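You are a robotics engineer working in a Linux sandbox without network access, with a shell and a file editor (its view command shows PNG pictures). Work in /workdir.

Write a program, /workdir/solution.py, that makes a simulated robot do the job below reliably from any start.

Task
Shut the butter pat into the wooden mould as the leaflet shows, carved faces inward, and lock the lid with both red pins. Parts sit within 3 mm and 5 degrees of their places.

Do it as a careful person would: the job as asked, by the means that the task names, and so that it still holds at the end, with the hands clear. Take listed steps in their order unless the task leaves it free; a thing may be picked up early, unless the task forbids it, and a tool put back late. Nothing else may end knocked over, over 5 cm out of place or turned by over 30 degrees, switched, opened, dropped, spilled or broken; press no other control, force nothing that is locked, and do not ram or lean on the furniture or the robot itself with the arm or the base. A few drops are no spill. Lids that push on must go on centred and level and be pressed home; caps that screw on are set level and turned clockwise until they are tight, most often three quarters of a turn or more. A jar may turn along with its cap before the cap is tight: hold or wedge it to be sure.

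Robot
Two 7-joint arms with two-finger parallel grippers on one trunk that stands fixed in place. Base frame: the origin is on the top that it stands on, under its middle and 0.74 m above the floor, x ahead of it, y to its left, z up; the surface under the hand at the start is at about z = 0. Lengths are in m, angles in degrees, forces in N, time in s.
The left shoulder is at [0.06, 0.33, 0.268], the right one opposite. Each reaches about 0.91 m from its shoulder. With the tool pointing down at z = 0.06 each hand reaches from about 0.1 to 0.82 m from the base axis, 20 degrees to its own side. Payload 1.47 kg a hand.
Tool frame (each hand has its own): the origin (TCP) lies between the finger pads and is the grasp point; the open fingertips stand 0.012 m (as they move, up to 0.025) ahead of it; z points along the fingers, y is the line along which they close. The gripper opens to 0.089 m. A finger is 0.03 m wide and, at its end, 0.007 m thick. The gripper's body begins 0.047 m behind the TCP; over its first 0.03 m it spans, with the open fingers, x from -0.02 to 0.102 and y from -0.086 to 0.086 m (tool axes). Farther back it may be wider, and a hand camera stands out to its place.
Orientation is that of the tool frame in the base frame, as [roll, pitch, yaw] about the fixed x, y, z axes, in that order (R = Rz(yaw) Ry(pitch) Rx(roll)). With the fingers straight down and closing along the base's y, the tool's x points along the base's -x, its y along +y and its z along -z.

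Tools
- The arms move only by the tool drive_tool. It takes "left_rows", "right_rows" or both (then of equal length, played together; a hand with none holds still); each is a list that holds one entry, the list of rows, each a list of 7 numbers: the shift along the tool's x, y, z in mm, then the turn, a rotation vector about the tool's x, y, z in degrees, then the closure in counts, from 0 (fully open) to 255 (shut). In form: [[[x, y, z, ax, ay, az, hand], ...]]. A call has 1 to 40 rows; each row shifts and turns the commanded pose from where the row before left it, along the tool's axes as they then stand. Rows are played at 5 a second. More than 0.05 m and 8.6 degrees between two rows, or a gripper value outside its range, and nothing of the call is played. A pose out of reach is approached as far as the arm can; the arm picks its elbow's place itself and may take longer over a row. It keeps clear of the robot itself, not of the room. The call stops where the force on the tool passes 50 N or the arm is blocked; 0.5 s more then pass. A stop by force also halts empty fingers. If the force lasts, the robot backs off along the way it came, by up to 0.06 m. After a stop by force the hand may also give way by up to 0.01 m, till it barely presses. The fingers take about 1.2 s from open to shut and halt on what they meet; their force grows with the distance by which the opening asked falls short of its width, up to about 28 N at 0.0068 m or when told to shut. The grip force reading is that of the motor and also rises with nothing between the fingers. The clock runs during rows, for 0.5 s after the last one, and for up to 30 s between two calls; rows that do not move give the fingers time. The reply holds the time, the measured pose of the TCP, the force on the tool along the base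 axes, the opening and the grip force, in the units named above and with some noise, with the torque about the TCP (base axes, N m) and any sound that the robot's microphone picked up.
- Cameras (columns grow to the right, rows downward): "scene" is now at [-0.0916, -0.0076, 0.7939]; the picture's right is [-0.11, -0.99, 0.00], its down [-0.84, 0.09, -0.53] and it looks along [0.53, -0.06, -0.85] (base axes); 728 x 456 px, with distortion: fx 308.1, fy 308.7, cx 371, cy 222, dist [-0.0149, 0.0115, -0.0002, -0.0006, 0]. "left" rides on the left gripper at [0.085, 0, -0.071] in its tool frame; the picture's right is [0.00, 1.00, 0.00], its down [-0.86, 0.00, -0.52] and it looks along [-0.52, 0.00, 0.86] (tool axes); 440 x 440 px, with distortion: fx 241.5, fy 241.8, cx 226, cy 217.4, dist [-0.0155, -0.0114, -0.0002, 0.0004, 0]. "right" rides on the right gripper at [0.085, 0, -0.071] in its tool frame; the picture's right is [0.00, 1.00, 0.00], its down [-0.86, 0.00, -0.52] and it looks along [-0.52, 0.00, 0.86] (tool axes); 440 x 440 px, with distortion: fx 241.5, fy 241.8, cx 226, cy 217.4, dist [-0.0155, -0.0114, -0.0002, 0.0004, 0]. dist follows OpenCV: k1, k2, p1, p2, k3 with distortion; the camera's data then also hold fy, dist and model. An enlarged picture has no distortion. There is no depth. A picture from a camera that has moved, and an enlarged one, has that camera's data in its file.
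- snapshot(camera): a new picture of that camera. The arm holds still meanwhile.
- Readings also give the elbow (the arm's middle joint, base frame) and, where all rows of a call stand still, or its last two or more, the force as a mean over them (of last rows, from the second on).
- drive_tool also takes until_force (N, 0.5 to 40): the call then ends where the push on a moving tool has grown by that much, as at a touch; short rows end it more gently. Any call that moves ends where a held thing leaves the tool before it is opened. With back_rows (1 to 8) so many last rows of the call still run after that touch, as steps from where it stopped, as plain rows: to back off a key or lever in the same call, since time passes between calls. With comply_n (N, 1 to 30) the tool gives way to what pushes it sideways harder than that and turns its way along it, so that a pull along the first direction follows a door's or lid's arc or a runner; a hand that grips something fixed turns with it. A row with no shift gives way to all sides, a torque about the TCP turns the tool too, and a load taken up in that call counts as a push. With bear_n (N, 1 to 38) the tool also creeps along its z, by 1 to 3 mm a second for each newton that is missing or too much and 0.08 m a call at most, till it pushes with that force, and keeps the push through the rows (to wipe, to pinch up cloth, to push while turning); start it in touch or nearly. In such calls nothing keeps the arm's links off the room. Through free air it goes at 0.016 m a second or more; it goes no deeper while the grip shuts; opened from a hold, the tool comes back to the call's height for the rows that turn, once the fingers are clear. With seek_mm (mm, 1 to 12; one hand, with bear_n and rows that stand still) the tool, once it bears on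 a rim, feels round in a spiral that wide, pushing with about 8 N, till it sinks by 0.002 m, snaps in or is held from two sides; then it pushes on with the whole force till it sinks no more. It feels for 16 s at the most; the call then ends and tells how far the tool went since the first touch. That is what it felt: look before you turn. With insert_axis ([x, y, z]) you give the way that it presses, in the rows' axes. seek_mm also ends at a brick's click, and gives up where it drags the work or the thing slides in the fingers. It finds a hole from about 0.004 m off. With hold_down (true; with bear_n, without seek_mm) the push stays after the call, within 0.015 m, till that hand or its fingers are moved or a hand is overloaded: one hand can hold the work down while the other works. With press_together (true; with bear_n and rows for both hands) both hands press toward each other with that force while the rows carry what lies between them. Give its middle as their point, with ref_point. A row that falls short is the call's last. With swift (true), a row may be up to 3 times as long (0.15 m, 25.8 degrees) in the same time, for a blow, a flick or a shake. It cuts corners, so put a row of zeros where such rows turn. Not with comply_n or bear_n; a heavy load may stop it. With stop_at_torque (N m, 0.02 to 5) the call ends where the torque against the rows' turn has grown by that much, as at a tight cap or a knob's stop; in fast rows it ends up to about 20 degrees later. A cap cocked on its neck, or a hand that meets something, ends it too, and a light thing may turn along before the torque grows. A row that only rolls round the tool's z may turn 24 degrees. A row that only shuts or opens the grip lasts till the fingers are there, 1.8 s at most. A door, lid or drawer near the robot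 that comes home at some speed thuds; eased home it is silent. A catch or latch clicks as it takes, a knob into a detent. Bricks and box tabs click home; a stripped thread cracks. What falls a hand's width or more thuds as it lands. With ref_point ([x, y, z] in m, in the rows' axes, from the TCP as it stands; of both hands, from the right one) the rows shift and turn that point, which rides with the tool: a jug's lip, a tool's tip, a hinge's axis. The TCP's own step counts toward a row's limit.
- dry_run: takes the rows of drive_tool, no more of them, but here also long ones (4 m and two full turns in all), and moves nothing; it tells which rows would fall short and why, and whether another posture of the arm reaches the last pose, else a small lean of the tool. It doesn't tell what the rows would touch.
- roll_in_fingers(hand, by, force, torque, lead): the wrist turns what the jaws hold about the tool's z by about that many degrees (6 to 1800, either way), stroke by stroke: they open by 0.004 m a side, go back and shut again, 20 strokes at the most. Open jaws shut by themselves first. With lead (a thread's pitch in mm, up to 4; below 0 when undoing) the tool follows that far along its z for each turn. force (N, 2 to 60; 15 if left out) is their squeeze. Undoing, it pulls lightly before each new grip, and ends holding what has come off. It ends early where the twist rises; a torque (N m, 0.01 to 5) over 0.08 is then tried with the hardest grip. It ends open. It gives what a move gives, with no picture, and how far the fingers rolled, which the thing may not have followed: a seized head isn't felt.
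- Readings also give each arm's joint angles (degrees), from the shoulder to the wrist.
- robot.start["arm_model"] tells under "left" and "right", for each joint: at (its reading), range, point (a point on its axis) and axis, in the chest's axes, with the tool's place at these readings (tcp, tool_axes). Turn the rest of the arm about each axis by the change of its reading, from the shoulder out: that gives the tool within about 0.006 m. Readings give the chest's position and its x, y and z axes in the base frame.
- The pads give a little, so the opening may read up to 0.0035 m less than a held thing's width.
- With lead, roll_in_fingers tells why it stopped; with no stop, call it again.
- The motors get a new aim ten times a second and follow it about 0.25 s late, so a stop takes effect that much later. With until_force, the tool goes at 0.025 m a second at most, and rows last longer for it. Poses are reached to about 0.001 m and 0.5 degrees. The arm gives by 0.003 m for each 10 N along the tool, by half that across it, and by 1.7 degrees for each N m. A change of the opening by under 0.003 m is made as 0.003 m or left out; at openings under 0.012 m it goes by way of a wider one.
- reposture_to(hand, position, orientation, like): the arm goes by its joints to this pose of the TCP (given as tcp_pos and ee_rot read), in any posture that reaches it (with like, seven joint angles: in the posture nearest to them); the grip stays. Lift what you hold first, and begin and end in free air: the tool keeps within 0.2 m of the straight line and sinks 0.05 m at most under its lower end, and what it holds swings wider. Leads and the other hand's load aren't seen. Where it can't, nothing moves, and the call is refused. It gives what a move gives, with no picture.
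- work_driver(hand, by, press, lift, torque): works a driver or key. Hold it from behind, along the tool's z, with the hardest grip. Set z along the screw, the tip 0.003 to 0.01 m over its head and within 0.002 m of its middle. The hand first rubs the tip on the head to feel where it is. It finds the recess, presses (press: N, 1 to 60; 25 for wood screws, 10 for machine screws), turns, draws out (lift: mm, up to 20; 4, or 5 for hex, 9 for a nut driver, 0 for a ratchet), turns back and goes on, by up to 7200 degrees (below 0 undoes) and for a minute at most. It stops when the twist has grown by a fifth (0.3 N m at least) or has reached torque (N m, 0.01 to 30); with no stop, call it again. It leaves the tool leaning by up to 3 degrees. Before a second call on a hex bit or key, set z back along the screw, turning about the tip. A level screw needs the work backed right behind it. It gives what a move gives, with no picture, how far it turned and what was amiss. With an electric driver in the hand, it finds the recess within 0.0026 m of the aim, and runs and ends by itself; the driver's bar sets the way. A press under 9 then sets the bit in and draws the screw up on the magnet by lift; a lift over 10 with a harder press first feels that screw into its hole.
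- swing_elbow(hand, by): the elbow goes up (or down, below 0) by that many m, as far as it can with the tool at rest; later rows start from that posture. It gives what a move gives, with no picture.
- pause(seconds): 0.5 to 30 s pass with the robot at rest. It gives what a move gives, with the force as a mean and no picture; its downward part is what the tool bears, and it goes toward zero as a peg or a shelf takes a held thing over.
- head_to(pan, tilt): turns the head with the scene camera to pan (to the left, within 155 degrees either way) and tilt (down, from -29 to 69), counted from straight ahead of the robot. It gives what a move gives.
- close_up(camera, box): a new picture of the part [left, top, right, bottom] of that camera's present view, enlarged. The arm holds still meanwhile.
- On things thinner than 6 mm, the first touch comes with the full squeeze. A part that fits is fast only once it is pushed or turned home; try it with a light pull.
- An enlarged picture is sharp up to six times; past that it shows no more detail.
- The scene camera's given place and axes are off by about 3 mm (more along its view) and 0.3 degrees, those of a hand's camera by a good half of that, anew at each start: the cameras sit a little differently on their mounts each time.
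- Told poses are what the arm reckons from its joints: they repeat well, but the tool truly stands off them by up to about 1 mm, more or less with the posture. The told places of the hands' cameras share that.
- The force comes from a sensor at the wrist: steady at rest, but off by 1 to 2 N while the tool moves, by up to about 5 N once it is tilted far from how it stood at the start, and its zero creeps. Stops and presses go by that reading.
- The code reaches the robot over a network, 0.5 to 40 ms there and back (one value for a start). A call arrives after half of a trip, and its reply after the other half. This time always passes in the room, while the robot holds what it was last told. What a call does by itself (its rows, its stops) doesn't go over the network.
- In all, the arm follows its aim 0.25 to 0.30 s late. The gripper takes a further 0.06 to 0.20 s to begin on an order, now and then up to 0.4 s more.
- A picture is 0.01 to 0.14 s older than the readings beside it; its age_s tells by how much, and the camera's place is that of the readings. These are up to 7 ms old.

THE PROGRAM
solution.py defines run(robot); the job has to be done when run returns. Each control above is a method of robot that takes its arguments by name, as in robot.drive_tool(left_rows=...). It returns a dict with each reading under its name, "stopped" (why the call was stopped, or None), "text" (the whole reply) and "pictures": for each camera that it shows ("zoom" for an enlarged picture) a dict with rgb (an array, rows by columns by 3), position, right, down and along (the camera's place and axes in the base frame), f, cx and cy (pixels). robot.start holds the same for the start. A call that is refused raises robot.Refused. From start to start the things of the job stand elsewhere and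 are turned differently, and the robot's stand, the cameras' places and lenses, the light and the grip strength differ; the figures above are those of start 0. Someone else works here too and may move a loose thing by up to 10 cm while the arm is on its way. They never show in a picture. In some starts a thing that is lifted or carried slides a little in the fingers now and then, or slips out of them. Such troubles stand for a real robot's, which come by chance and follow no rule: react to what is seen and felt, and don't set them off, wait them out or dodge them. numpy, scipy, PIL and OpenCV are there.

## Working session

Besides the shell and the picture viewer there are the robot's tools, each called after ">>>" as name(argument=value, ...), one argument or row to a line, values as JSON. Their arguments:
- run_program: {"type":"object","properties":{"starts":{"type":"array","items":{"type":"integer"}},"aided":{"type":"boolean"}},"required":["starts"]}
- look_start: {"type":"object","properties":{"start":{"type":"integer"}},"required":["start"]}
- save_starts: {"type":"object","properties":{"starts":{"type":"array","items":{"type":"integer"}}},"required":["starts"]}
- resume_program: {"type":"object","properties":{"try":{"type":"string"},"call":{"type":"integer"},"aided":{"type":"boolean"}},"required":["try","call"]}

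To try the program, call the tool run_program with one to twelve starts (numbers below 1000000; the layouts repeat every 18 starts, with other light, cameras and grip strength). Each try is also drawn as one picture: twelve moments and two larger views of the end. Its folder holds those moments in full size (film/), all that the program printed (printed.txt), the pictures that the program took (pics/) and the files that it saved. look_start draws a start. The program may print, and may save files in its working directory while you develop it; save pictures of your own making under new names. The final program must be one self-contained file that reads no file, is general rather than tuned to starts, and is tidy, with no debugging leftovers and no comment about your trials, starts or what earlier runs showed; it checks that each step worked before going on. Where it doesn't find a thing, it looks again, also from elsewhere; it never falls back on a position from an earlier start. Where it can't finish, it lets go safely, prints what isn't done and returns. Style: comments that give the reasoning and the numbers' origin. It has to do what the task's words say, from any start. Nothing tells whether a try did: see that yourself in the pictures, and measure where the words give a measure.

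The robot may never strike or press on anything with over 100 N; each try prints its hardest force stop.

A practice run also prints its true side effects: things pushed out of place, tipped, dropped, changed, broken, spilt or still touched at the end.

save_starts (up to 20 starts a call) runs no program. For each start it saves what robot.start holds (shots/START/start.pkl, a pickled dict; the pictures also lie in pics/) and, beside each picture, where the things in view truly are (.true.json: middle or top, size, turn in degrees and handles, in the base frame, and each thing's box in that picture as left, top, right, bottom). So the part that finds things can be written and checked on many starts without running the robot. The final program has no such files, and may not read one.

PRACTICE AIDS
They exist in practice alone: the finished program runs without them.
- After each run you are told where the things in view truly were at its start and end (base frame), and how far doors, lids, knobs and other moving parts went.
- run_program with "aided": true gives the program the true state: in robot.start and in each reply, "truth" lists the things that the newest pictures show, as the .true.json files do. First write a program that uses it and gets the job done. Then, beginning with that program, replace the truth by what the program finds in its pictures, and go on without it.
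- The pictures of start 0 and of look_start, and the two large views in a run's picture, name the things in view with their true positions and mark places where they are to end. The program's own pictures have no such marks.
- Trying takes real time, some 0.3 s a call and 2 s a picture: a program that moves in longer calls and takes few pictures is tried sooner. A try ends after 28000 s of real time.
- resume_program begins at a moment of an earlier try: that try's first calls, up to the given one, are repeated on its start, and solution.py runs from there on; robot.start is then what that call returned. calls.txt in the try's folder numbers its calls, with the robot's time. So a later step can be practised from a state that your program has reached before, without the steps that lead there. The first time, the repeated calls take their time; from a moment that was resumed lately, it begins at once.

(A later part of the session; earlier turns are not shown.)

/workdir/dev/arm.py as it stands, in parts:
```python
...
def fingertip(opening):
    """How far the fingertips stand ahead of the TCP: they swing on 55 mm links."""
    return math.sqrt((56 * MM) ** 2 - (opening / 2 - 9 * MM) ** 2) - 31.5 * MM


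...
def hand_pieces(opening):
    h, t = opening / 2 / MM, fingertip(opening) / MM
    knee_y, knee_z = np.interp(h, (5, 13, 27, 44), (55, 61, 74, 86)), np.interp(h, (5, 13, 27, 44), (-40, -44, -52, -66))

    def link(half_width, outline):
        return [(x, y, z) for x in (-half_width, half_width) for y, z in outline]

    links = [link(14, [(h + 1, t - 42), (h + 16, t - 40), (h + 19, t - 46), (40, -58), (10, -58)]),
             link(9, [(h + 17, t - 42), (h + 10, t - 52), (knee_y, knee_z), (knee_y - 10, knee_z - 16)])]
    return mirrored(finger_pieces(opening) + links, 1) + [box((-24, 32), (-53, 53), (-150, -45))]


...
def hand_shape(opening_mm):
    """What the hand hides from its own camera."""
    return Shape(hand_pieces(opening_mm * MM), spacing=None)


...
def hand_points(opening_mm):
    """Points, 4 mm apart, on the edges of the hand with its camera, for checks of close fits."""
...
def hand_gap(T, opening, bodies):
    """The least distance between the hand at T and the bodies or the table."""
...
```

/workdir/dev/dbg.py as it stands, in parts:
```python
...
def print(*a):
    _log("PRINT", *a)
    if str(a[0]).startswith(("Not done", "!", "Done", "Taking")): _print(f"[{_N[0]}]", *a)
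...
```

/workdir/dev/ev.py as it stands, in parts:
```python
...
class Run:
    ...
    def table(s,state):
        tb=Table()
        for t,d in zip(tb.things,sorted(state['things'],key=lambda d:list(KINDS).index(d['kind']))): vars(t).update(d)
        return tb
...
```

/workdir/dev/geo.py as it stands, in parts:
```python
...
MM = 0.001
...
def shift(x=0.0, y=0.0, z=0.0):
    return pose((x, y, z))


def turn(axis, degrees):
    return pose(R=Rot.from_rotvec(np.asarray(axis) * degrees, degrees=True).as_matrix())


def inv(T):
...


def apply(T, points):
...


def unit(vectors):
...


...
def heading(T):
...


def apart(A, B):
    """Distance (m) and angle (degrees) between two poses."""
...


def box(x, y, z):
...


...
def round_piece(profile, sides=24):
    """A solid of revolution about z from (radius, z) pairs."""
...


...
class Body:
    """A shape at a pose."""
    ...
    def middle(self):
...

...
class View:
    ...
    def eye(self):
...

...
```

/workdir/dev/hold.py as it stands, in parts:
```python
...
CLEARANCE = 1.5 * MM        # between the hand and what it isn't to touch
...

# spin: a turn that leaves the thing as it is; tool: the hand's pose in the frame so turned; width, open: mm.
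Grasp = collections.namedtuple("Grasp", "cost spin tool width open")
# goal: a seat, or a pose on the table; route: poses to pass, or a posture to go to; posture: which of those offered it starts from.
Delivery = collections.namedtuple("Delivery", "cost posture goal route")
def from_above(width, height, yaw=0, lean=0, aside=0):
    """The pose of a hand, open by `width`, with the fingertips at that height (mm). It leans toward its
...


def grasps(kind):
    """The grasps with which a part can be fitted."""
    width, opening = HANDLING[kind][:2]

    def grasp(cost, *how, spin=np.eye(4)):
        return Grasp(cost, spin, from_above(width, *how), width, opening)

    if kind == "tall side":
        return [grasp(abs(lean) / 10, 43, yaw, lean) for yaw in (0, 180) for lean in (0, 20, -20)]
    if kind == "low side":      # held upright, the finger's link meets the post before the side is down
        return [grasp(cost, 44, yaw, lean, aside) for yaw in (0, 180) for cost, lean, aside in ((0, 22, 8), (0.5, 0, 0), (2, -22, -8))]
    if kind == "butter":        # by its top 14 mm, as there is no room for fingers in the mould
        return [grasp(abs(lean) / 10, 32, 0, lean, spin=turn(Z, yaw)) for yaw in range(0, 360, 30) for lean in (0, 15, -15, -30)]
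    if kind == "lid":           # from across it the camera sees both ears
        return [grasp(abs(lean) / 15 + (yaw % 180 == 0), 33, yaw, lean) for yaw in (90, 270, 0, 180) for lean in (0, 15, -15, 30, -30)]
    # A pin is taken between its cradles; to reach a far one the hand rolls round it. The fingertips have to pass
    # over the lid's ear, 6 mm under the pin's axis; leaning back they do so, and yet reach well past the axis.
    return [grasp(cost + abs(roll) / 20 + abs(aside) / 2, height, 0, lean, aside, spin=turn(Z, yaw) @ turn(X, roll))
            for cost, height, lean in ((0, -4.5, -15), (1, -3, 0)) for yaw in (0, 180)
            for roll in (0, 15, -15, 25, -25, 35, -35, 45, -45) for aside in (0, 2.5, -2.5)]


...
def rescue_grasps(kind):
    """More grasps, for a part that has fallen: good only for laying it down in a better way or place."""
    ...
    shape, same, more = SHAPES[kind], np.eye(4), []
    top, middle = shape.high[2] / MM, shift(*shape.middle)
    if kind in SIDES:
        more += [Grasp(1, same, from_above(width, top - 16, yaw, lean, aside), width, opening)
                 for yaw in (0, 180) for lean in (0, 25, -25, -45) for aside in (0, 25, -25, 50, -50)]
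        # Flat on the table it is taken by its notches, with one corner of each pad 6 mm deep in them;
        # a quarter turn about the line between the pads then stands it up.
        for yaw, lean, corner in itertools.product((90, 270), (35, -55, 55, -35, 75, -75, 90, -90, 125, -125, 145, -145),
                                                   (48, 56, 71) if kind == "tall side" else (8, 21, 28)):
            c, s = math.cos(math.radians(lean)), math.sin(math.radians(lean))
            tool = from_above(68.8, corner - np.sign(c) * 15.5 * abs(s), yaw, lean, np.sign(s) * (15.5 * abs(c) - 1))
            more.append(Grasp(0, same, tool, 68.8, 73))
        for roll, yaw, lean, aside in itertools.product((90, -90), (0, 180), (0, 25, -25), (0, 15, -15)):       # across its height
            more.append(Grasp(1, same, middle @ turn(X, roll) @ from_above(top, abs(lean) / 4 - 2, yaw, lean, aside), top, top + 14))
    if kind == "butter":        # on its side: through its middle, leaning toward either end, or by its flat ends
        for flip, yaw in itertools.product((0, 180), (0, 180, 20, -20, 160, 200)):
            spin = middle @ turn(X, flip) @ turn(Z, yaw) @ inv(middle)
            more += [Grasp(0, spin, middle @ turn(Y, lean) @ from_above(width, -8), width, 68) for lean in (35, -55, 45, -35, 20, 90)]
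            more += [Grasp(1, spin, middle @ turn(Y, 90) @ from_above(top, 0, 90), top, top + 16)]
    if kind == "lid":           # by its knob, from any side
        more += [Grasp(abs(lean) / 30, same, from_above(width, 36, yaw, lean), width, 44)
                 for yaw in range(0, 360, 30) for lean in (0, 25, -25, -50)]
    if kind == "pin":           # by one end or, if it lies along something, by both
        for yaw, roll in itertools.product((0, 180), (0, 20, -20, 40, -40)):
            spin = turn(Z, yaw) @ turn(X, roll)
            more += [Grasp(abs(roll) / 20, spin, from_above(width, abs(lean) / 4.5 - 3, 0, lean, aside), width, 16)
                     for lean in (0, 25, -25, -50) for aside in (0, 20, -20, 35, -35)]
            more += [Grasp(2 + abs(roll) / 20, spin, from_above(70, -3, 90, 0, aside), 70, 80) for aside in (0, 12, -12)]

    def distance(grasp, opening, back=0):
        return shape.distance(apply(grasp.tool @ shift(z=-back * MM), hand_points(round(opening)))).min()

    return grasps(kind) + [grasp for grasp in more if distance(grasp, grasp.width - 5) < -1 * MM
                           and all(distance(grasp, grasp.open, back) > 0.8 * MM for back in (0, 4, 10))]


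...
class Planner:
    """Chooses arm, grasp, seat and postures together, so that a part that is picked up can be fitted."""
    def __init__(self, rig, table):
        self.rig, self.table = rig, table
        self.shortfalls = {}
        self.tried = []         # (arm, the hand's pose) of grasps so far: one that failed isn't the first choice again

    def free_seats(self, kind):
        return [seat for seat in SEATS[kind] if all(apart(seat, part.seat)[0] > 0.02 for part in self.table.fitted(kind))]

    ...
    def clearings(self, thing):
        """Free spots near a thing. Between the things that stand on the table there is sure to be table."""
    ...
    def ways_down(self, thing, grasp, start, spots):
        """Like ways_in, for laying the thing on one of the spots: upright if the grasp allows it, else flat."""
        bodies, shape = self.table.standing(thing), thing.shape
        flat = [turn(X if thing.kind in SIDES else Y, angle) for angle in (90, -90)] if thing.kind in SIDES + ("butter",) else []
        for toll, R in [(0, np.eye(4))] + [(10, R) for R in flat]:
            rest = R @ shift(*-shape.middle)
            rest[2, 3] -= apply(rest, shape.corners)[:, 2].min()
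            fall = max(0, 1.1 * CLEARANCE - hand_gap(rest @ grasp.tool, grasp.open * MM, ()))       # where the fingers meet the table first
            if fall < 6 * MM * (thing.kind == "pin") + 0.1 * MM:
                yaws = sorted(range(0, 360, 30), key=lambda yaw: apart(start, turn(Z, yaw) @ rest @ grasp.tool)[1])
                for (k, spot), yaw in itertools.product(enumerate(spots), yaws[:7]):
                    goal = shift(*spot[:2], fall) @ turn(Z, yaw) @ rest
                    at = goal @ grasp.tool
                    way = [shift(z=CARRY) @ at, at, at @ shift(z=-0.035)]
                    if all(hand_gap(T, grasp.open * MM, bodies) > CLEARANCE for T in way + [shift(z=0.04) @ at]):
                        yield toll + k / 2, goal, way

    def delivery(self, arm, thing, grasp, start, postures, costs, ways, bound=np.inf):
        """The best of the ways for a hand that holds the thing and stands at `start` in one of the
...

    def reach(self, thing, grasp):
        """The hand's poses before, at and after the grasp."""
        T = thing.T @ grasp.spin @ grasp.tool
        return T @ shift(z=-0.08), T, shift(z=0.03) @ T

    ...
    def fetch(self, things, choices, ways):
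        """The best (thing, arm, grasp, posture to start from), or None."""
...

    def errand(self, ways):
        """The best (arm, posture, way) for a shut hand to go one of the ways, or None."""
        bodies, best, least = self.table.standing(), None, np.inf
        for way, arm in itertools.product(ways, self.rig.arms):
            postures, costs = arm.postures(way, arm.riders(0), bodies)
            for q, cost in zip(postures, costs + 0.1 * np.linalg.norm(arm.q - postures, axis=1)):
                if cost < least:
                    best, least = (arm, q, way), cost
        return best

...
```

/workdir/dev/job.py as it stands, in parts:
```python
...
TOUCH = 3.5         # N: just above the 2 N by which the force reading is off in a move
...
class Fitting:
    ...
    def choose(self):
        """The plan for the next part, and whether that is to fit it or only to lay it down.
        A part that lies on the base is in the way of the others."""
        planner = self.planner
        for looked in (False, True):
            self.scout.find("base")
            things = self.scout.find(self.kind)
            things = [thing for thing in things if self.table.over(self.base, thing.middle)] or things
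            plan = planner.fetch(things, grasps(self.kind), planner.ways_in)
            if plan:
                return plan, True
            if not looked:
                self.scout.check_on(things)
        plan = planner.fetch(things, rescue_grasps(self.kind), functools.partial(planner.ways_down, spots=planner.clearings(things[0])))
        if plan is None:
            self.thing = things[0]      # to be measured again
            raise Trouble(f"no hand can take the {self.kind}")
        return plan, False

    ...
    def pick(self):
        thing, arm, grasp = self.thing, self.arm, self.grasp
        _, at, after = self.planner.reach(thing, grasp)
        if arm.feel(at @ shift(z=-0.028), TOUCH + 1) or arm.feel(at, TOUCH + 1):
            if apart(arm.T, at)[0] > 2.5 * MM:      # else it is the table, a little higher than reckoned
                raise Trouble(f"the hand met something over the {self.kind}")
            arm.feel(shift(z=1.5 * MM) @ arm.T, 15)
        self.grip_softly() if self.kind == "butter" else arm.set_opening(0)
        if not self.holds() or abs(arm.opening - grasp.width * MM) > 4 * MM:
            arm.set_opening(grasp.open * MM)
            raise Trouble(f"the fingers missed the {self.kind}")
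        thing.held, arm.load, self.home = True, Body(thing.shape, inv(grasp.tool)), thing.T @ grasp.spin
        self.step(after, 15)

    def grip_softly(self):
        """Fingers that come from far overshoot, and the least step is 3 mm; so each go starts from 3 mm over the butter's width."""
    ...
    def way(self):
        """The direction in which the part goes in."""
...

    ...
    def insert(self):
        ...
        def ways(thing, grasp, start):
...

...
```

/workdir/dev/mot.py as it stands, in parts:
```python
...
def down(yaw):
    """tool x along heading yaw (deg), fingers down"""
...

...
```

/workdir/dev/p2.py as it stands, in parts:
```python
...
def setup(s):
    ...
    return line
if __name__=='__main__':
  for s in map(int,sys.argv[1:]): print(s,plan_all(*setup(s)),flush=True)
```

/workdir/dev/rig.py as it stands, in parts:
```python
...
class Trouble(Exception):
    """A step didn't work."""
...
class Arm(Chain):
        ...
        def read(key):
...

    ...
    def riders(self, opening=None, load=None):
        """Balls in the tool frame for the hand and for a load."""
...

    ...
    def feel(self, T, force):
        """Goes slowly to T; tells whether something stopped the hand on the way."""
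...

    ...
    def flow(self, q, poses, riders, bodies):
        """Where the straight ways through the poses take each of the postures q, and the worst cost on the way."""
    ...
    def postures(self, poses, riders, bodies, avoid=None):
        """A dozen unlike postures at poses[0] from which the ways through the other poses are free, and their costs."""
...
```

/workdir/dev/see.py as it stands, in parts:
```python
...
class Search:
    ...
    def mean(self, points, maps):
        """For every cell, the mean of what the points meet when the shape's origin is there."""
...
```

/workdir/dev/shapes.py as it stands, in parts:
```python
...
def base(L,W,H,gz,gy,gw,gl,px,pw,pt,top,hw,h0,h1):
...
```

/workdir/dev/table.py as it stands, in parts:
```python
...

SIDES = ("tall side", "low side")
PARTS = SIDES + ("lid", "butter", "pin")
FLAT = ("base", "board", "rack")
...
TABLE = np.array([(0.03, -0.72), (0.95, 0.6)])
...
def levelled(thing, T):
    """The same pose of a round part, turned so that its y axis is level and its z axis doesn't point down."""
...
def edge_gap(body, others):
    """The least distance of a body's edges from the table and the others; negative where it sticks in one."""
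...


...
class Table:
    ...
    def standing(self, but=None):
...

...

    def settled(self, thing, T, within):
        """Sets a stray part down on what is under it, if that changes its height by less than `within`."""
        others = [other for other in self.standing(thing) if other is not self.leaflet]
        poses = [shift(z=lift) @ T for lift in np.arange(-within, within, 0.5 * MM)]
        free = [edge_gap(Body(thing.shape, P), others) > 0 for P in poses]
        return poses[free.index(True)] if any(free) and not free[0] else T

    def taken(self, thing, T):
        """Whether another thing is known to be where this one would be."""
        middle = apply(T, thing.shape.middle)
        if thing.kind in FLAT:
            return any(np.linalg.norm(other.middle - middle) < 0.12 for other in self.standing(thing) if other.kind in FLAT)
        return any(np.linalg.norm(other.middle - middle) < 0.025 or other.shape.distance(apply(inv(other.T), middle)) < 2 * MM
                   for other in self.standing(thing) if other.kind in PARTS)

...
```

```bash
cd /workdir; python3 - <<'E'
p='dev/table.py'; s=open(p).read()
old=s[s.index('    def settled(self'):s.index('    def taken(self')]
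new='''    def settled(self, thing, T, within):
        """Sets a stray part down on what is under it, if that changes its height by less than `within`.
        What a shift of 2 mm would clear is beside it, not under it."""
        others = [other for other in self.standing(thing) if other is not self.leaflet]
        poses = [shift(z=lift) @ T for lift in np.arange(-within, within, 0.5 * MM)]
        asides = [shift(*offset) for offset in np.array([(0, 0, 0)] + round_piece([(2, 0)], 6)) * MM]
        lowest = next((P for P in poses if any(edge_gap(Body(thing.shape, aside @ P), others) > 0 for aside in asides)), poses[0])
        return T if lowest is poses[0] else lowest

'''
s=s.replace(old,new); open(p,'w').write(s)

p='dev/hold.py'; s=open(p).read()
s=s.replace("(48, 56, 71) if kind == \"tall side\" else (8, 21, 28)):","(48, 56, 71) if kind == \"tall side\" else (8, 21, 25)):")
old=s[s.index('    if kind == "pin":           # by one end'):s.index('    def distance(grasp, opening')]
new='''    if kind == "pin":           # by one end or, if it lies along something, by both: with the pads' edges or lowest corners
        for yaw, roll in itertools.product((0, 180), (0, 20, -20, 40, -40)):
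            more += [Grasp(abs(roll) / 20, turn(Z, yaw) @ turn(X, roll), from_above(width, abs(lean) / 4.5 - 3, 0, lean, aside), width, 16)
                     for lean in (0, 25, -25, -50) for aside in (0, 20, -20, 35, -35)]
        for yaw in (90, 270):
            more += [Grasp(2, same, from_above(70, abs(lean) / 2 - 3.2, yaw, lean) @ shift(aside * MM), 70, 80)
                     for lean, aside in ((0, 0), (0, 7), (0, -7), (0, 12.5), (0, -12.5), (4, 12.5), (-4, -12.5))]
            more += [Grasp(2, same, from_above(70, -3.2, yaw, lean) @ shift(-np.sign(lean) * 15.5 * MM), 70, 80)
                     for lean in (30, -30, 45, -45, -55, -65)]

'''
s=s.replace(old,new)
s=s.replace('''    def distance(grasp, opening, back=0):
        return shape.distance(apply(grasp.tool @ shift(z=-back * MM), hand_points(round(opening)))).min()

    return grasps(kind) + [grasp for grasp in more if distance(grasp, grasp.width - 5) < -1 * MM
                           and all(distance(grasp, grasp.open, back) > 0.8 * MM for back in (0, 4, 10))]
''','''    def bites(grasp):
        """Whether the pads, each 2.5 mm further in, would be well inside the part."""
        pads = box(np.arange(-15, 15.1), (grasp.width / 2 - 2.5, 2.5 - grasp.width / 2), fingertip(grasp.width * MM) / MM - np.arange(30))
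        return shape.distance(apply(grasp.tool, np.array(pads) * MM)).min() < -1.5 * MM

    def passes(grasp):
        return all(shape.distance(apply(grasp.tool @ shift(z=-back * MM), hand_points(round(grasp.open)))).min() > 0.8 * MM for back in (0, 4, 10))

    return grasps(kind) + [grasp for grasp in more if bites(grasp) and passes(grasp)]
''')
s=s.replace('''        self.tried = []         # (arm, the hand's pose) of grasps so far: one that failed isn't the first choice again
''','''        self.tried = []         # (arm, the hand's pose) of grasps so far: one that failed isn't the first choice again
        self.awkward = []       # poses from which a part couldn't be fitted: it isn't laid down so again
''')
s=s.replace('''            if fall < 6 * MM * (thing.kind == "pin") + 0.1 * MM:''','''            if fall < (6 if thing.kind == "pin" else 2) * MM:''')
s=s.replace('''                        yield toll + k / 2, goal, way''','''                        yield toll + k / 2 + 4 * sum(np.less(apart(T, goal), (0.06, 50)).all() for T in self.awkward), goal, way''')
open(p,'w').write(s)
p='dev/job.py'; s=open(p).read()
s=s.replace('''        plan = planner.fetch(things, rescue_grasps(self.kind), functools''','''        planner.awkward += [thing.T for thing in things]
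        plan = planner.fetch(things, rescue_grasps(self.kind), functools''')
open(p,'w').write(s)
E
cat > dev/p6.py <<'E'
# Monte Carlo over resting places of fallen parts: p6.py seed count case...
from p2 import *
from scipy.spatial import Delaunay
ORD=['tall side']*2+['low side']*2+['butter','lid','pin','pin']
def scene(s,step,rng):
    rig,tb=setup(s);P=Planner(rig,tb)
    for k in ORD[:step]:
        th=next(t for t in tb.things if t.kind==k and t.seat is None);f=P.free_seats(k);th.seat=f[rng.integers(len(f))];th.T=tb.base.T@th.seat
    return rig,tb,P,next(t for t in tb.things if t.kind==ORD[step] and t.seat is None)
def gap2(th,T,others):
    b=Body(th.shape,T);g=edge_gap(b,others)
    for o in others:
        if np.linalg.norm(o.middle-b.middle)<o.shape.radius+th.shape.radius: g=min(g,th.shape.distance(apply(inv(T)@o.T,o.shape.points)).min())
    return g
def place(tb,th,att,rng):
    others=tb.standing(th)
    for _ in range(500):
        u=rng.random();p=th.middle*u+tb.base.middle*(1-u)+rng.normal(0,.04,3)
        yaw=rng.random()*360;slide=rng.random()<.5
        near=min([o for o in others if o.kind in FLAT],key=lambda o:o.shape.distance(apply(inv(o.T),np.r_[p[:2],.005])))
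        if slide and th.kind in('pin','butter'): yaw=heading(near.T)+90*rng.integers(4)+rng.normal(0,4)
        rest=turn(Z,yaw)@att@shift(*-th.shape.middle);rest[2,3]-=apply(rest,th.shape.corners)[:,2].min()
        T=shift(p[0],p[1],.1302)@rest
        while gap2(th,shift(z=-.001)@T,others)>0: T=shift(z=-.001)@T
        z=apply(T,th.shape.corners)[:,2].min()
        if z>.002:      # stable?
            g=np.array(box(*[np.arange(a,b+1e-6,.002) for a,b in zip(th.shape.low,th.shape.high)]));g=apply(T,g[th.shape.distance(g)<.0005]);g=g[g[:,2]<z+.002]
            sup=g[np.min([o.shape.distance(apply(inv(o.T),g-.003*Z)) for o in others],0)<0][:,:2];m=apply(T,th.shape.middle)[:2]
            if len(sup)<4 or Delaunay(sup+rng.normal(0,2e-4,sup.shape)).find_simplex(m)<0: continue
        elif slide:
            d=unit((near.middle-apply(T,th.shape.middle))*[1,1,0])*.001
            for _ in range(200):
                if gap2(th,shift(*d)@shift(z=.002)@T,others)<.0003: break
                T=shift(*d)@T
        return T,min(o.shape.distance(apply(inv(o.T),apply(T,th.shape.points))).min() for o in others),near,z
CASES=dict(tall=lambda r:(r.integers(2),turn(X,r.choice([90,-90]))),low=lambda r:(2+r.integers(2),turn(X,r.choice([90,-90]))),sideup=lambda r:(r.integers(4),np.eye(4)),
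  butterside=lambda r:(4,turn(Y,90)),butterup=lambda r:(4,np.eye(4)),lid=lambda r:(5,np.eye(4)),pin=lambda r:(6+r.integers(2),np.eye(4)))
def make(name,seed):
    rng=np.random.default_rng([seed,list(CASES).index(name)]);s=int(rng.integers(18));step,att=CASES[name](rng)
    rig,tb,P,th=scene(s,step,rng);T,gap,near,z=place(tb,th,att,rng);th.T=levelled(th,T);th.fallen=True
    loc=inv(near.T)@th.T@shift(*th.shape.middle)
    return rig,tb,P,th,f'{name} #{seed} L{s} st{step} {near.kind}({loc[0,3]*1e3:.0f},{loc[1,3]*1e3:.0f} y{heading(loc):.0f}) z{z*1e3:.0f} gap{gap*1e3:.0f}:'
def case(name,seed):
    rig,tb,P,th,line=make(name,seed);k=th.kind;t0=time.time()
    for go in range(4):
        if P.fetch([th],grasps(k),P.ways_in): return line+f' direct {time.time()-t0:.0f}s'
        P.awkward.append(th.T);ways=functools.partial(P.ways_down,spots=P.clearings(th))
        plan=P.fetch([th],rescue_grasps(k),ways)
        if not plan:
            if hasattr(P,'shove'):
                sh=P.shove(th)
                if sh: arm,q,way=sh;d=(way[-1]-way[-2])[:3,3];th.T=shift(*d)@th.T;th.T=tb.settled(th,shift(z=-.04)@th.T,.045);line+=f' shove({np.linalg.norm(d)*1e3:.0f})';continue
            return line+f' NONE {time.time()-t0:.0f}s'
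        th,arm,g,q=plan;poses=P.reach(th,g);q,c=arm.flow(q[None],poses,arm.riders(.03),tb.standing(th))
        d=P.delivery(arm,th,g,poses[-1],q,np.zeros(1),ways)
        th.T=levelled(th,tb.settled(th,d.goal,.008));line+=f' w{g.width:.0f}{"up" if d.goal[2,2]>.9 else "flat"}{"" if isinstance(d.route,list) else "J"}'
    return line+f' LOOP {time.time()-t0:.0f}s'
if __name__=='__main__':
    for seed in range(int(sys.argv[1]),int(sys.argv[2])):
        for name in sys.argv[3:]: print(case(name,seed),flush=True)
E
cd dev; python3 -c "
from hold import *
print({k:len(rescue_grasps(k)) for k in PARTS}, sum(g.width==70 for g in rescue_grasps('pin')))"
export OMP_NUM_THREADS=1 OPENBLAS_NUM_THREADS=1
(timeout 560 python3 p6.py 0 40 pin > /tmp/mc_pin.txt 2>&1 &) ; timeout 560 python3 p6.py 0 20 low tall > /tmp/mc_side.txt 2>&1; cat /tmp/mc_pin.txt /tmp/mc_side.txt
```

```text
{'tall side': 130, 'low side': 146, 'lid': 68, 'butter': 132, 'pin': 304} 26
pin #0 L8 st6 board(-126,-41 y91) z0 gap1: w70up direct 6s
pin #1 L13 st6 board(2,-19 y88) z10 gap0: direct 1s
pin #2 L3 st7 base(-50,168 y145) z0 gap79: direct 1s
pin #3 L7 st6 base(-23,-95 y14) z0 gap16: w70up direct 6s
pin #4 L6 st6 board(-157,-30 y129) z0 gap12: direct 1s
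pin #5 L0 st7 board(82,23 y-178) z10 gap0: NONE 1s
pin #6 L13 st6 base(58,-76 y8) z0 gap1: NONE 2s
pin #7 L16 st6 board(-88,-1 y151) z10 gap0: direct 1s
pin #8 L0 st7 board(-154,-107 y158) z0 gap1: direct 1s
pin #9 L3 st7 board(-48,14 y-86) z10 gap0: direct 1s
pin #10 L15 st6 board(-87,-26 y61) z11 gap1: direct 1s
pin #11 L10 st6 board(-86,-37 y158) z11 gap1: direct 1s
pin #12 L2 st6 board(-175,-73 y169) z0 gap20: direct 2s
pin #13 L13 st7 board(-48,-79 y-87) z11 gap1: direct 1s
pin #14 L3 st6 board(-48,-96 y-102) z11 gap1: direct 2s
pin #15 L11 st6 base(-2,-12 y-41) z119 gap1: direct 1s
pin #16 L11 st7 board(-84,-106 y117) z11 gap1: direct 0s
pin #17 L12 st6 base(-95,-110 y71) z0 gap10: direct 2s
pin #18 L0 st7 board(-77,-116 y-108) z11 gap1: direct 1s
pin #19 L12 st7 board(53,-30 y72) z10 gap0: w10up direct 7s
pin #20 L7 st7 board(82,-90 y176) z26 gap0: direct 1s
pin #21 L8 st7 board(75,-31 y-1) z10 gap0: NONE 1s
pin #22 L13 st7 board(54,-117 y21) z10 gap0: direct 2s
pin #23 L15 st7 board(-138,-161 y-50) z0 gap17: direct 2s
pin #24 L9 st6 board(-76,-63 y-128) z11 gap1: direct 2s
pin #25 L5 st6 board(-76,-154 y29) z0 gap4: direct 2s
pin #26 L1 st6 board(-38,-39 y-118) z11 gap1: direct 2s
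pin #27 L15 st7 board(-127,-113 y95) z0 gap1: w70up direct 5s
pin #28 L1 st6 base(-22,-33 y-4) z91 gap1: direct 1s
pin #29 L4 st6 board(-51,-122 y56) z11 gap1: direct 1s
pin #30 L10 st6 board(-59,-63 y-82) z11 gap1: direct 1s
pin #31 L16 st6 base(43,74 y-5) z0 gap0: NONE 2s
pin #32 L12 st7 base(-25,-74 y4) z0 gap1: w70up direct 6s
pin #33 L8 st7 board(-127,-23 y88) z0 gap1: w70up direct 4s
pin #34 L9 st6 board(-110,-64 y-83) z11 gap1: direct 2s
pin #35 L1 st7 board(32,19 y-179) z10 gap0: direct 2s
pin #36 L8 st7 board(-127,-99 y86) z0 gap0: w70up direct 5s
pin #37 L4 st6 board(-101,-55 y89) z11 gap1: direct 1s
pin #38 L17 st7 board(92,-121 y4) z10 gap0: direct 2s
pin #39 L6 st6 base(-102,-100 y95) z0 gap1: direct 1s
low #0 L9 st3 base(-26,-22 y104) z79 gap1: w69up direct 13s
tall #0 L15 st1 rack(2,-38 y-102) z70 gap0: w69up direct 26s
low #1 L9 st2 rack(8,-32 y156) z22 gap0: w69up direct 8s
tall #1 L8 st1 rack(-17,-85 y-145) z70 gap0: w69up direct 17s
low #2 L5 st3 base(5,21 y-83) z79 gap1: w69flat w69up direct 39s
tall #2 L15 st0 base(-3,-34 y103) z19 gap1: w69flat w69up direct 15s
low #3 L17 st2 base(100,-61 y-132) z19 gap1: w69up direct 5s
tall #3 L14 st0 rack(54,-30 y167) z78 gap0: w69up direct 18s
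low #4 L7 st3 base(6,46 y178) z79 gap1: w69up direct 11s
tall #4 L13 st1 base(-86,115 y-141) z0 gap1: w68flat w69up direct 15s
low #5 L2 st3 base(-18,40 y-87) z79 gap1: w69up direct 9s
tall #5 L12 st1 base(3,38 y156) z79 gap1: w69up direct 37s
low #6 L1 st3 rack(79,-42 y122) z10 gap0: w69flat w69up direct 19s
tall #6 L8 st1 rack(40,-22 y-101) z70 gap0: w69up direct 13s
low #7 L15 st3 base(14,-49 y-13) z79 gap1: w69flat w69up direct 34s
tall #7 L17 st1 base(24,-61 y-128) z19 gap1: w69up direct 8s
low #8 L15 st2 base(23,-16 y-62) z79 gap1: w69up direct 15s
tall #8 L12 st0 base(12,-17 y-114) z19 gap1: w69flat w69up direct 16s
low #9 L4 st3 rack(123,-2 y92) z0 gap1: w69up direct 5s
tall #9 L7 st1 rack(38,-23 y-52) z70 gap0: w69up direct 13s
low #10 L16 st2 rack(21,16 y155) z22 gap0: w69flat w69up direct 30s
tall #10 L13 st1 rack(11,-23 y84) z70 gap0: w69up direct 15s
low #11 L5 st2 rack(27,81 y-154) z22 gap0: w69up direct 9s
tall #11 L2 st0 base(-24,57 y14) z19 gap1: w69upJ direct 11s
low #12 L16 st3 rack(92,-179 y61) z0 gap1: w60flatJ w69flat w69up direct 34s
tall #12 L11 st0 rack(140,6 y83) z0 gap9: w69flat w69up direct 9s
low #13 L17 st2 rack(-3,18 y174) z22 gap3: w69flat w69up direct 17s
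tall #13 L16 st1 rack(-7,-27 y-56) z70 gap0: w69up direct 12s
low #14 L0 st2 rack(158,-3 y-150) z0 gap1: w69up direct 10s
tall #14 L2 st1 rack(23,-92 y-16) z70 gap0: w69up direct 10s
```

```bash
cd /workdir; python3 - <<'E'
p='dev/hold.py'; s=open(p).read()
s=s.replace('''def grasps(kind):
    """The grasps with which''','''def by_corners(width, height, yaw, lean, aside=0):
    """Like from_above, but it is the pads' lowest corners that are at that place."""
    return from_above(width, height, yaw, lean, aside) @ shift(-np.sign(lean) * 15.5 * MM)


def grasps(kind):
    """The grasps with which''')
old=s[s.index('    if kind == "pin":           # by one end'):s.index('    def bites(grasp)')]
new='''    if kind == "pin":           # across it or, if it lies along something, by its ends; the pads reach 3 mm under its axis
        for yaw in (0, 180):
            more += [Grasp(abs(roll) / 20, turn(Z, yaw) @ turn(X, roll), by_corners(width, -3, 0, lean, aside), width, 16)
                     for roll in (0, 20, -20, 40, -40) for lean in (0, 25, -25, -50) for aside in (0, 15, -15, 30, -30)]
            more += [Grasp(2, same, by_corners(70, -3, yaw + 90, lean), 70, 80) for lean in (0, 30, -30, 45, -45, -55, -65)]
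            more += [Grasp(3, same, from_above(70, -3, yaw + 90 + skew, 0, aside), 70, 80) for skew in (0, 6, -6) for aside in (7, -7, 12, -12)]

'''
s=s.replace(old,new); open(p,'w').write(s)
p='dev/arm.py'; s=open(p).read()
s=s.replace("+ [box((-24, 32), (-53, 53), (-150, -45))]","+ [box((-21, 32), (-53, 53), (-77, -45)), box((-24, 32), (-53, 53), (-150, -77))]")
open(p,'w').write(s)
E
cd dev; python3 -c "
from hold import *
print({k:len(rescue_grasps(k)) for k in PARTS}, sum(g.width==70 for g in rescue_grasps('pin')))"
export OMP_NUM_THREADS=1 OPENBLAS_NUM_THREADS=1
(timeout 560 python3 p6.py 0 160 pin > /tmp/mc_pin.txt 2>&1 &) ; timeout 560 python3 p6.py 0 30 butterside butterup lid sideup > /tmp/mc_side.txt 2>&1; wc -l /tmp/mc_pin.txt /tmp/mc_side.txt; grep -v "direct [0-9]*s" /tmp/mc_pin.txt /tmp/mc_side.txt -h; grep -c "w70" /tmp/mc_pin.txt; grep -h "flat" /tmp/mc_side.txt
```

```text
{'tall side': 130, 'low side': 146, 'lid': 68, 'butter': 132, 'pin': 346} 38
  126 /tmp/mc_pin.txt
   93 /tmp/mc_side.txt
  219 total
pin #21 L8 st7 board(75,-31 y-1) z10 gap0: NONE 1s
pin #76 L1 st7 base(-52,-73 y-3) z0 gap0: NONE 2s
butterup #1 L10 st4 base(-210,-186 y0) z0 gap96: NONE 4s
butterside #19 L15 st4 base(-42,103 y73) z0 gap7: NONE 1s
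19
butterside #2 L17 st4 board(-143,-85 y-0) z0 gap0: w46flat w56up direct 14s
butterside #6 L1 st4 base(-19,-93 y5) z0 gap0: w46flat w56up direct 15s
butterside #15 L13 st4 base(-35,-92 y-179) z0 gap0: w46flat w56up direct 18s
butterside #16 L13 st4 board(-173,-12 y87) z0 gap24: w46flat w56up direct 20s
```

```bash
cd /workdir/dev; cat > /tmp/a.py <<'E'
import sys; sys.path.insert(0,'/workdir/dev')
from p6 import *
for name,seed in (('pin',21),('pin',76),('butterup',1),('butterside',19)):
    rig,tb,P,th,line=make(name,seed);print(line,th.middle)
    spots=P.clearings(th);ways=functools.partial(P.ways_down,spots=spots)
    rows=[(P.room(th,g),g,P.reach(th,g)) for g in rescue_grasps(th.kind)]
    rows=[r for r in rows if r[2][1][2,2]<-.3]
    for room,g,poses in sorted(rows,key=lambda r:-r[0])[:7]:
        w=list(ways(th,g,poses[-1]))
        n=[len(a.postures(poses,a.riders(g.open*MM),tb.standing(th))[0]) for a in rig.arms]
        gaps={o.kind:round(min(hand_gap(poses[1],op*MM,[o]) for op in (g.width,g.open))*1e3,1) for o in tb.standing(th)}
        print('  ',g.cost,g.width,'z',poses[1][:3,2],'x',poses[1][:3,0],f'room{room*1e3:.1f}','ways',len(w),n,min(gaps,key=gaps.get))
E
OMP_NUM_THREADS=1 python3 /tmp/a.py
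```

```text
pin #21 L8 st7 board(75,-31 y-1) z10 gap0: [ 0.83 -0.06  0.02]
   2 70 z [-0.01 -0.91 -0.42] x [-0.   -0.42  0.91] room2.2 ways 15 [0, 0] board
   3 70 z [ 0. -0. -1.] x [0.01 1.   0.  ] room2.2 ways 23 [0, 0] board
   3 70 z [ 0. -0. -1.] x [0.11 0.99 0.  ] room2.2 ways 25 [0, 0] board
   3 70 z [ 0. -0. -1.] x [0.11 0.99 0.  ] room2.2 ways 26 [0, 0] board
   3 70 z [-0.  0. -1.] x [-0.01 -1.    0.  ] room2.2 ways 25 [0, 0] board
   3 70 z [-0.  0. -1.] x [-0.11 -0.99  0.  ] room2.2 ways 25 [0, 0] board
   3 70 z [-0.  0. -1.] x [-0.11 -0.99  0.  ] room2.2 ways 26 [0, 0] board
pin #76 L1 st7 base(-52,-73 y-3) z0 gap0: [0.25 0.01 0.01]
   3 70 z [-0. -0. -1.] x [ 0.47 -0.88  0.  ] room1.2 ways 26 [12, 12] base
   3 70 z [-0. -0. -1.] x [ 0.56 -0.83  0.  ] room0.8 ways 25 [12, 12] base
   2 70 z [-0.43  0.8  -0.42] x [-0.2   0.37  0.91] room-1.6 ways 12 [6, 6] base
   2 70 z [-0.33  0.62 -0.71] x [-0.33  0.62  0.71] room-2.7 ways 24 [9, 11] base
   3 70 z [-0. -0. -1.] x [ 0.38 -0.93  0.  ] room-2.9 ways 25 [12, 12] base
   2 70 z [-0.24  0.44 -0.87] x [-0.41  0.76  0.5 ] room-3.3 ways 26 [12, 12] base
   2 70 z [-0.24  0.44 -0.87] x [ 0.41 -0.76 -0.5 ] room-3.3 ways 24 [12, 12] base
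butterup #1 L10 st4 base(-210,-186 y0) z0 gap96: [ 0.07 -0.06  0.02]
   0.0 56 z [ 0. -0. -1.] x [1. 0. 0.] room20.0 ways 28 [0, 0] leaflet
   1.5 56 z [-0.26 -0.   -0.97] x [ 0.97 -0.   -0.26] room20.0 ways 25 [0, 0] leaflet
   1.5 56 z [ 0.26 -0.   -0.97] x [0.97 0.   0.26] room20.0 ways 28 [0, 0] leaflet
   3.0 56 z [ 0.5  -0.   -0.87] x [0.87 0.   0.5 ] room20.0 ways 26 [0, 0] leaflet
   0.0 56 z [ 0. -0. -1.] x [0.87 0.5  0.  ] room20.0 ways 28 [0, 0] leaflet
   1.5 56 z [-0.22 -0.13 -0.97] x [ 0.84  0.48 -0.26] room20.0 ways 25 [0, 0] leaflet
   1.5 56 z [ 0.22  0.13 -0.97] x [0.84 0.48 0.26] room20.0 ways 28 [0, 0] leaflet
butterside #19 L15 st4 base(-42,103 y73) z0 gap7: [0.13 0.02 0.03]
   0 56 z [ 0.55  0.16 -0.82] x [-0.79 -0.22 -0.57] room12.0 ways 50 [0, 0] base
   0 56 z [ 0.68  0.19 -0.71] x [0.68 0.19 0.71] room11.6 ways 49 [0, 0] leaflet
   0 56 z [ 0.79  0.22 -0.57] x [0.55 0.16 0.82] room10.9 ways 50 [0, 0] leaflet
   0 56 z [-0. -0. -1.] x [-0.96 -0.27  0.  ] room9.7 ways 28 [0, 0] base
   0 56 z [-0.09  0.33 -0.94] x [-0.96 -0.27  0.  ] room8.7 ways 28 [0, 0] leaflet
   0 56 z [ 0.9   0.26 -0.34] x [0.33 0.09 0.94] room5.2 ways 46 [0, 0] leaflet
   0 56 z [ 0.09 -0.33 -0.94] x [-0.96 -0.27  0.  ] room5.1 ways 28 [0, 0] leaflet
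```

```bash
cd /workdir/dev; cat > /tmp/a.py <<'E'
import sys; sys.path.insert(0,'/workdir/dev')
from p6 import *
import p6
mode=sys.argv[1]
def place2(tb,th,att,rng):
    others=tb.standing(th);B=tb.base.T
    for _ in range(2000):
        if mode=='by':
            if rng.random()<.6: p=(rng.uniform(-100,100),rng.choice([-1,1])*95);yaw=rng.normal(0,3)
            else: p=(rng.choice([-1,1])*130,rng.uniform(-66,66));yaw=90+rng.normal(0,3)
            T=B@shift(p[0]*MM,p[1]*MM,.0052)@turn(Z,yaw);d=-np.sign(p)*(np.abs(p)==np.abs(p).max() if abs(p[0])>100 else np.array([0,1]));d=B[:3,:3]@np.r_[d,0]*.0005
            if gap2(th,T,others)<0: continue
            for _ in range(100):
                if edge_gap(Body(th.shape,shift(*d)@shift(z=.002)@T),others)<.0002: break
                T=shift(*d)@T
            return shift(*-d*rng.integers(0,6))@T,0,tb.base,0
        T=B@shift(rng.uniform(-.095,.095),rng.uniform(-.063,.063),.0232)@turn(Z,rng.random()*360)
        if gap2(th,T,others)>0 and abs((inv(B)@T)[:2,3]).max()>.045: return T,0,tb.base,.018
p6.place=place2
for seed in range(40): print(case('pin',seed),flush=True)
E
export OMP_NUM_THREADS=1 OPENBLAS_NUM_THREADS=1
(timeout 500 python3 /tmp/a.py by > /tmp/mc1.txt 2>&1 &) ; timeout 500 python3 /tmp/a.py on > /tmp/mc2.txt 2>&1; sleep 45; wc -l /tmp/mc1.txt /tmp/mc2.txt; grep -h "NONE\|LOOP\|Error" /tmp/mc1.txt; echo; grep -h "NONE\|LOOP\|Error" /tmp/mc2.txt
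```

```text
  40 /tmp/mc1.txt
  40 /tmp/mc2.txt
  80 total
pin #5 L0 st7 base(111,-26 y97) z0 gap0: NONE 2s
pin #8 L0 st7 base(-63,74 y-2) z0 gap0: NONE 2s
pin #11 L10 st6 base(-107,-32 y87) z0 gap0: NONE 2s
pin #14 L3 st6 base(109,26 y88) z0 gap0: NONE 2s
pin #16 L11 st7 base(107,47 y87) z0 gap0: NONE 2s
pin #20 L7 st7 base(108,20 y88) z0 gap0: NONE 2s
pin #22 L13 st7 base(106,47 y91) z0 gap0: NONE 2s
pin #25 L5 st6 base(-111,-7 y94) z0 gap0: NONE 2s
pin #32 L12 st7 base(108,-35 y91) z0 gap0: NONE 2s
pin #34 L9 st6 base(-109,-11 y92) z0 gap0: NONE 2s
pin #35 L1 st7 base(-57,-73 y1) z0 gap0: NONE 2s
pin #37 L4 st6 base(-108,9 y91) z0 gap0: NONE 2s

pin #1 L13 st6 base(65,-22 y114) z18 gap0: NONE 2s
pin #2 L3 st7 base(82,-35 y-45) z18 gap0: NONE 2s
pin #8 L0 st7 base(-93,-18 y-66) z18 gap0: NONE 2s
pin #12 L2 st6 base(-82,-36 y39) z18 gap0: NONE 3s
pin #17 L12 st6 base(-87,-31 y136) z18 gap0: NONE 2s
pin #28 L1 st6 base(-91,-24 y117) z18 gap0: NONE 2s
pin #34 L9 st6 base(80,-36 y-139) z18 gap0: NONE 2s
```

```bash
cd /workdir; python3 - <<'E'
p='dev/hold.py'; s=open(p).read()
s=s.replace('''# spin: a turn that leaves the thing as it is; tool: the hand's pose in the frame so turned; width, open: mm.
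Grasp = collections.namedtuple("Grasp", "cost spin tool width open")''','''# spin: a turn that leaves the thing as it is; tool: the hand's pose in the frame so turned; width, open: mm;
# stroke: the hand's first shift from there. With no width, the shut hand only pushes the thing.
Grasp = collections.namedtuple("Grasp", "cost spin tool width open stroke", defaults=[0.03 * Z])''')
old=s[s.index('    def reach(self, thing, grasp)'):s.index('    def errand(self')]
new='''    def blocked(self, thing, start, stroke):
        """Whether the thing, shifted by `start`, would run into something on that stroke."""
        bodies, offsets = self.table.standing(thing), np.linspace(start, start + stroke, 11)[1:] + 2 * MM * Z
        return any(edge_gap(Body(thing.shape, shift(*offset) @ thing.T), bodies) < -1 * MM for offset in offsets)

    def covered(self, thing, start=np.zeros(3)):
        return self.blocked(thing, start, 0.1 * Z)

    def slides(self, thing):
        """Level strokes of 45 mm that take a thing into the open; first those toward a free spot."""
        goal = next(iter(self.clearings(thing)), TABLE.mean(0))[:2] - thing.middle[:2]
        strokes = [turn(Z, heading(thing.T) + angle)[:3, 0] * 0.045 for angle in range(0, 360, 15)]
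        strokes = [stroke for stroke in strokes if not self.blocked(thing, np.zeros(3), stroke) and not self.covered(thing, stroke)]
        return sorted(strokes, key=lambda stroke: -stroke[:2] @ goal)

    def shoves(self, thing):
        """Ways to push a thing along, with the fingers' lowest corners 2.5 mm over what it lies on."""
        points, backs = apply(thing.T, thing.shape.points[::len(thing.shape.points) // 250]), np.arange(0, 0.11, 3 * MM)
        for cost, stroke in enumerate(self.slides(thing)[::2]):
            way, facing = unit(stroke), turn(Z, math.degrees(math.atan2(stroke[1], stroke[0])))
            for aside, yaw, lean in itertools.product((0, 4, -4), range(0, 360, 90), (0, 30, -30, -50, -65)):
                T = shift(*thing.middle[:2], points[:, 2].min()) @ facing @ shift(y=aside * MM) @ by_corners(0, 2.5, yaw, lean)
                gaps = hand_shape(0).distance(apply(inv(T), points + backs[:, None, None] * way)).min(1)
                clear = len(backs) - 1 - np.argmax(gaps[::-1] < 2 * MM)
                if gaps[max(0, clear - 3)] < -1.5 * MM:        # it meets the thing squarely
                    yield Grasp(cost / 2 + abs(aside) / 4, np.eye(4), inv(thing.T) @ shift(*-way * (backs[clear] + 3 * MM)) @ T, 0, 0, stroke)

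    def reach(self, thing, grasp):
        """The hand's poses before, at and after the grasp."""
        T = thing.T @ grasp.spin @ grasp.tool
        return T @ shift(z=-0.08), T, shift(*grasp.stroke) @ T

    def room(self, thing, grasp):
        """The least gap round the hand as it comes down on the thing, shuts and makes its stroke."""
        (_, T, after), bodies, gap = self.reach(thing, grasp), self.table.standing(thing), np.inf
        coming = [(T @ shift(z=-back), grasp.open) for back in (0, 0.025, 0.05)]
        for hand, opening in [(hand, grasp.width) for hand in (T, after, (T + after) / 2)] + coming:
            gap = min(gap, hand_gap(hand, opening * MM, bodies))
            if gap < 0:
                break
        return gap

    def fetch(self, things, choices, ways=None):
        """The best (thing, arm, grasp, posture to start from) with which one of the ways can then be gone, or None."""
        best, least, pairs = None, np.inf, []
        for thing in things:        # one that has got under something is pulled out first
            pulls = self.slides(thing)[::4] if ways and thing.fallen and self.covered(thing) else []
            pairs += [(grasp._replace(stroke=pull + 3 * MM * Z), thing) for grasp in choices for pull in pulls] or [(grasp, thing) for grasp in choices]
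        for grasp, thing in sorted(pairs, key=lambda pair: pair[0].cost):
            if grasp.cost + 0.5 >= least:
                break
            poses, bodies = self.reach(thing, grasp), self.table.standing(thing)
            room = self.room(thing, grasp) if poses[1][2, 2] < -0.3 else 0
            for arm in self.rig.arms if room > CLEARANCE else ():
                failures = sum(other is arm and np.less(apart(T, poses[1]), (0.008, 8)).all() for other, T in self.tried)
                toll, riders = grasp.cost + max(0, 4 * MM - room) / MM + 3 * failures, arm.riders(grasp.open * MM)
                if toll + 0.5 >= least or failures > 2:
                    continue
                postures, costs = arm.postures(poses, riders, bodies)
                if len(postures):
                    costs = costs + toll + 0.1 * np.linalg.norm(arm.q - postures, axis=1)
                    delivery = Delivery(costs.min(), costs.argmin(), None, None)
                    if ways:
                        lifted = arm.flow(postures, poses, riders, bodies)[0]
                        delivery = self.delivery(arm, thing, grasp, poses[-1], lifted, costs, ways, least - 0.2)
                    if delivery and delivery.cost < least:
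                        best, least = (thing, arm, grasp, postures[delivery.posture]), delivery.cost
        return best

'''
s=s.replace(old,new); open(p,'w').write(s)

p='dev/job.py'; s=open(p).read()
s=s.replace('''        """The plan for the next part, and whether that is to fit it or only to lay it down.
        A part that lies on the base is in the way of the others."""''','''        """The plan for the next part, and whether that is to fit it or only to get it to lie better.
        A part that lies on the base is in the way of the others."""''')
s=s.replace('''        if plan is None:
            self.thing = things[0]      # to be measured again''','''        plan = plan or planner.fetch(things[:1], list(planner.shoves(things[0])))
        if plan is None:
            self.thing = things[0]      # to be measured again''')
s=s.replace('''            arm.feel(shift(z=1.5 * MM) @ arm.T, 15)
        self.grip_softly()''','''            arm.feel(shift(z=1.5 * MM) @ arm.T, 15)
        if not grasp.width:
            arm.feel(shift(*grasp.stroke) @ arm.aim, TOUCH + 1)
            arm.feel(shift(*-grasp.stroke / 8) @ arm.aim @ shift(z=-0.04), 12)
            raise Trouble(f"the {self.kind} had to be pushed to where a hand can take it")
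        self.grip_softly()''')
open(p,'w').write(s)
p='dev/p6.py'; s=open(p).read()
old=s[s.index("            if hasattr(P,'shove')"):s.index("            return line+f' NONE")]
s=s.replace(old,'''            sh=P.fetch([th],list(P.shoves(th)))
            if sh:
                th.T=shift(*sh[2].stroke*.9)@th.T;th.T=tb.settled(th,shift(z=-.04)@th.T,.045);line+=f' shove(z{P.reach(th,sh[2])[1][2,2]:.1f})';continue
''')
s=s.replace("        if P.fetch([th],grasps(k),P.ways_in): return line+f' direct {time.time()-t0:.0f}s'","        line+=' covered'*P.covered(th)\n        if P.fetch([th],grasps(k),P.ways_in): return line+f' direct {time.time()-t0:.0f}s'")
open(p,'w').write(s)
E
cd dev; export OMP_NUM_THREADS=1 OPENBLAS_NUM_THREADS=1
sed -i 's/^for seed in range(40).*/for seed in map(int,sys.argv[2:]): print(case("pin",seed),flush=True)/' /tmp/a.py
(timeout 520 python3 /tmp/a.py by 5 8 11 14 16 20 22 25 32 34 35 37 > /tmp/mc1.txt 2>&1 &) ; timeout 520 python3 /tmp/a.py on 1 2 8 12 17 28 34 0 3 4 5 6 7 9 10 11 13 14 15 16 > /tmp/mc2.txt 2>&1; sleep 30; cat /tmp/mc1.txt /tmp/mc2.txt
```

```text
pin #5 L0 st7 base(111,-26 y97) z0 gap0: NONE 12s
pin #8 L0 st7 base(-63,74 y-2) z0 gap0: NONE 11s
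pin #11 L10 st6 base(-107,-32 y87) z0 gap0: NONE 10s
pin #14 L3 st6 base(109,26 y88) z0 gap0: NONE 11s
pin #16 L11 st7 base(107,47 y87) z0 gap0: NONE 9s
pin #20 L7 st7 base(108,20 y88) z0 gap0: NONE 10s
pin #22 L13 st7 base(106,47 y91) z0 gap0: NONE 9s
pin #25 L5 st6 base(-111,-7 y94) z0 gap0: NONE 10s
pin #32 L12 st7 base(108,-35 y91) z0 gap0: shove(z-0.4) shove(z-0.4) shove(z-0.4) shove(z-0.4) LOOP 91s
pin #34 L9 st6 base(-109,-11 y92) z0 gap0: shove(z-0.4) shove(z-0.4) w10up direct 48s
pin #35 L1 st7 base(-57,-73 y1) z0 gap0: shove(z-0.4) w10up direct 27s
pin #37 L4 st6 base(-108,9 y91) z0 gap0: NONE 9s
pin #1 L13 st6 base(65,-22 y114) z18 gap0: covered NONE 7s
pin #2 L3 st7 base(82,-35 y-45) z18 gap0: covered NONE 14s
pin #8 L0 st7 base(-93,-18 y-66) z18 gap0: covered NONE 21s
pin #12 L2 st6 base(-82,-36 y39) z18 gap0: covered NONE 14s
pin #17 L12 st6 base(-87,-31 y136) z18 gap0: covered NONE 22s
pin #28 L1 st6 base(-91,-24 y117) z18 gap0: covered w10up direct 21s
pin #34 L9 st6 base(80,-36 y-139) z18 gap0: covered NONE 21s
pin #0 L8 st6 base(62,-54 y47) z18 gap0: w10up direct 8s
pin #3 L7 st6 base(78,62 y-42) z18 gap0: w10up direct 6s
pin #4 L6 st6 base(-92,-20 y161) z18 gap0: covered w10up direct 12s
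pin #5 L0 st7 base(-82,60 y38) z18 gap0: w10up direct 10s
pin #6 L13 st6 base(93,24 y113) z18 gap0: covered w10up direct 20s
pin #7 L16 st6 base(-86,-47 y-72) z18 gap0: covered w10up direct 22s
pin #9 L3 st7 base(65,60 y134) z18 gap0: w10up direct 5s
pin #10 L15 st6 base(-79,53 y-100) z18 gap0: w10up direct 7s
pin #11 L10 st6 base(80,-51 y126) z18 gap0: w10up direct 6s
pin #13 L13 st7 base(76,-52 y25) z18 gap0: w10up direct 11s
pin #14 L3 st6 base(73,53 y-110) z18 gap0: w10up direct 8s
pin #15 L11 st6 base(-92,-23 y139) z18 gap0: covered w10up direct 19s
pin #16 L11 st7 base(-82,-45 y48) z18 gap0: covered w10up direct 13s
```

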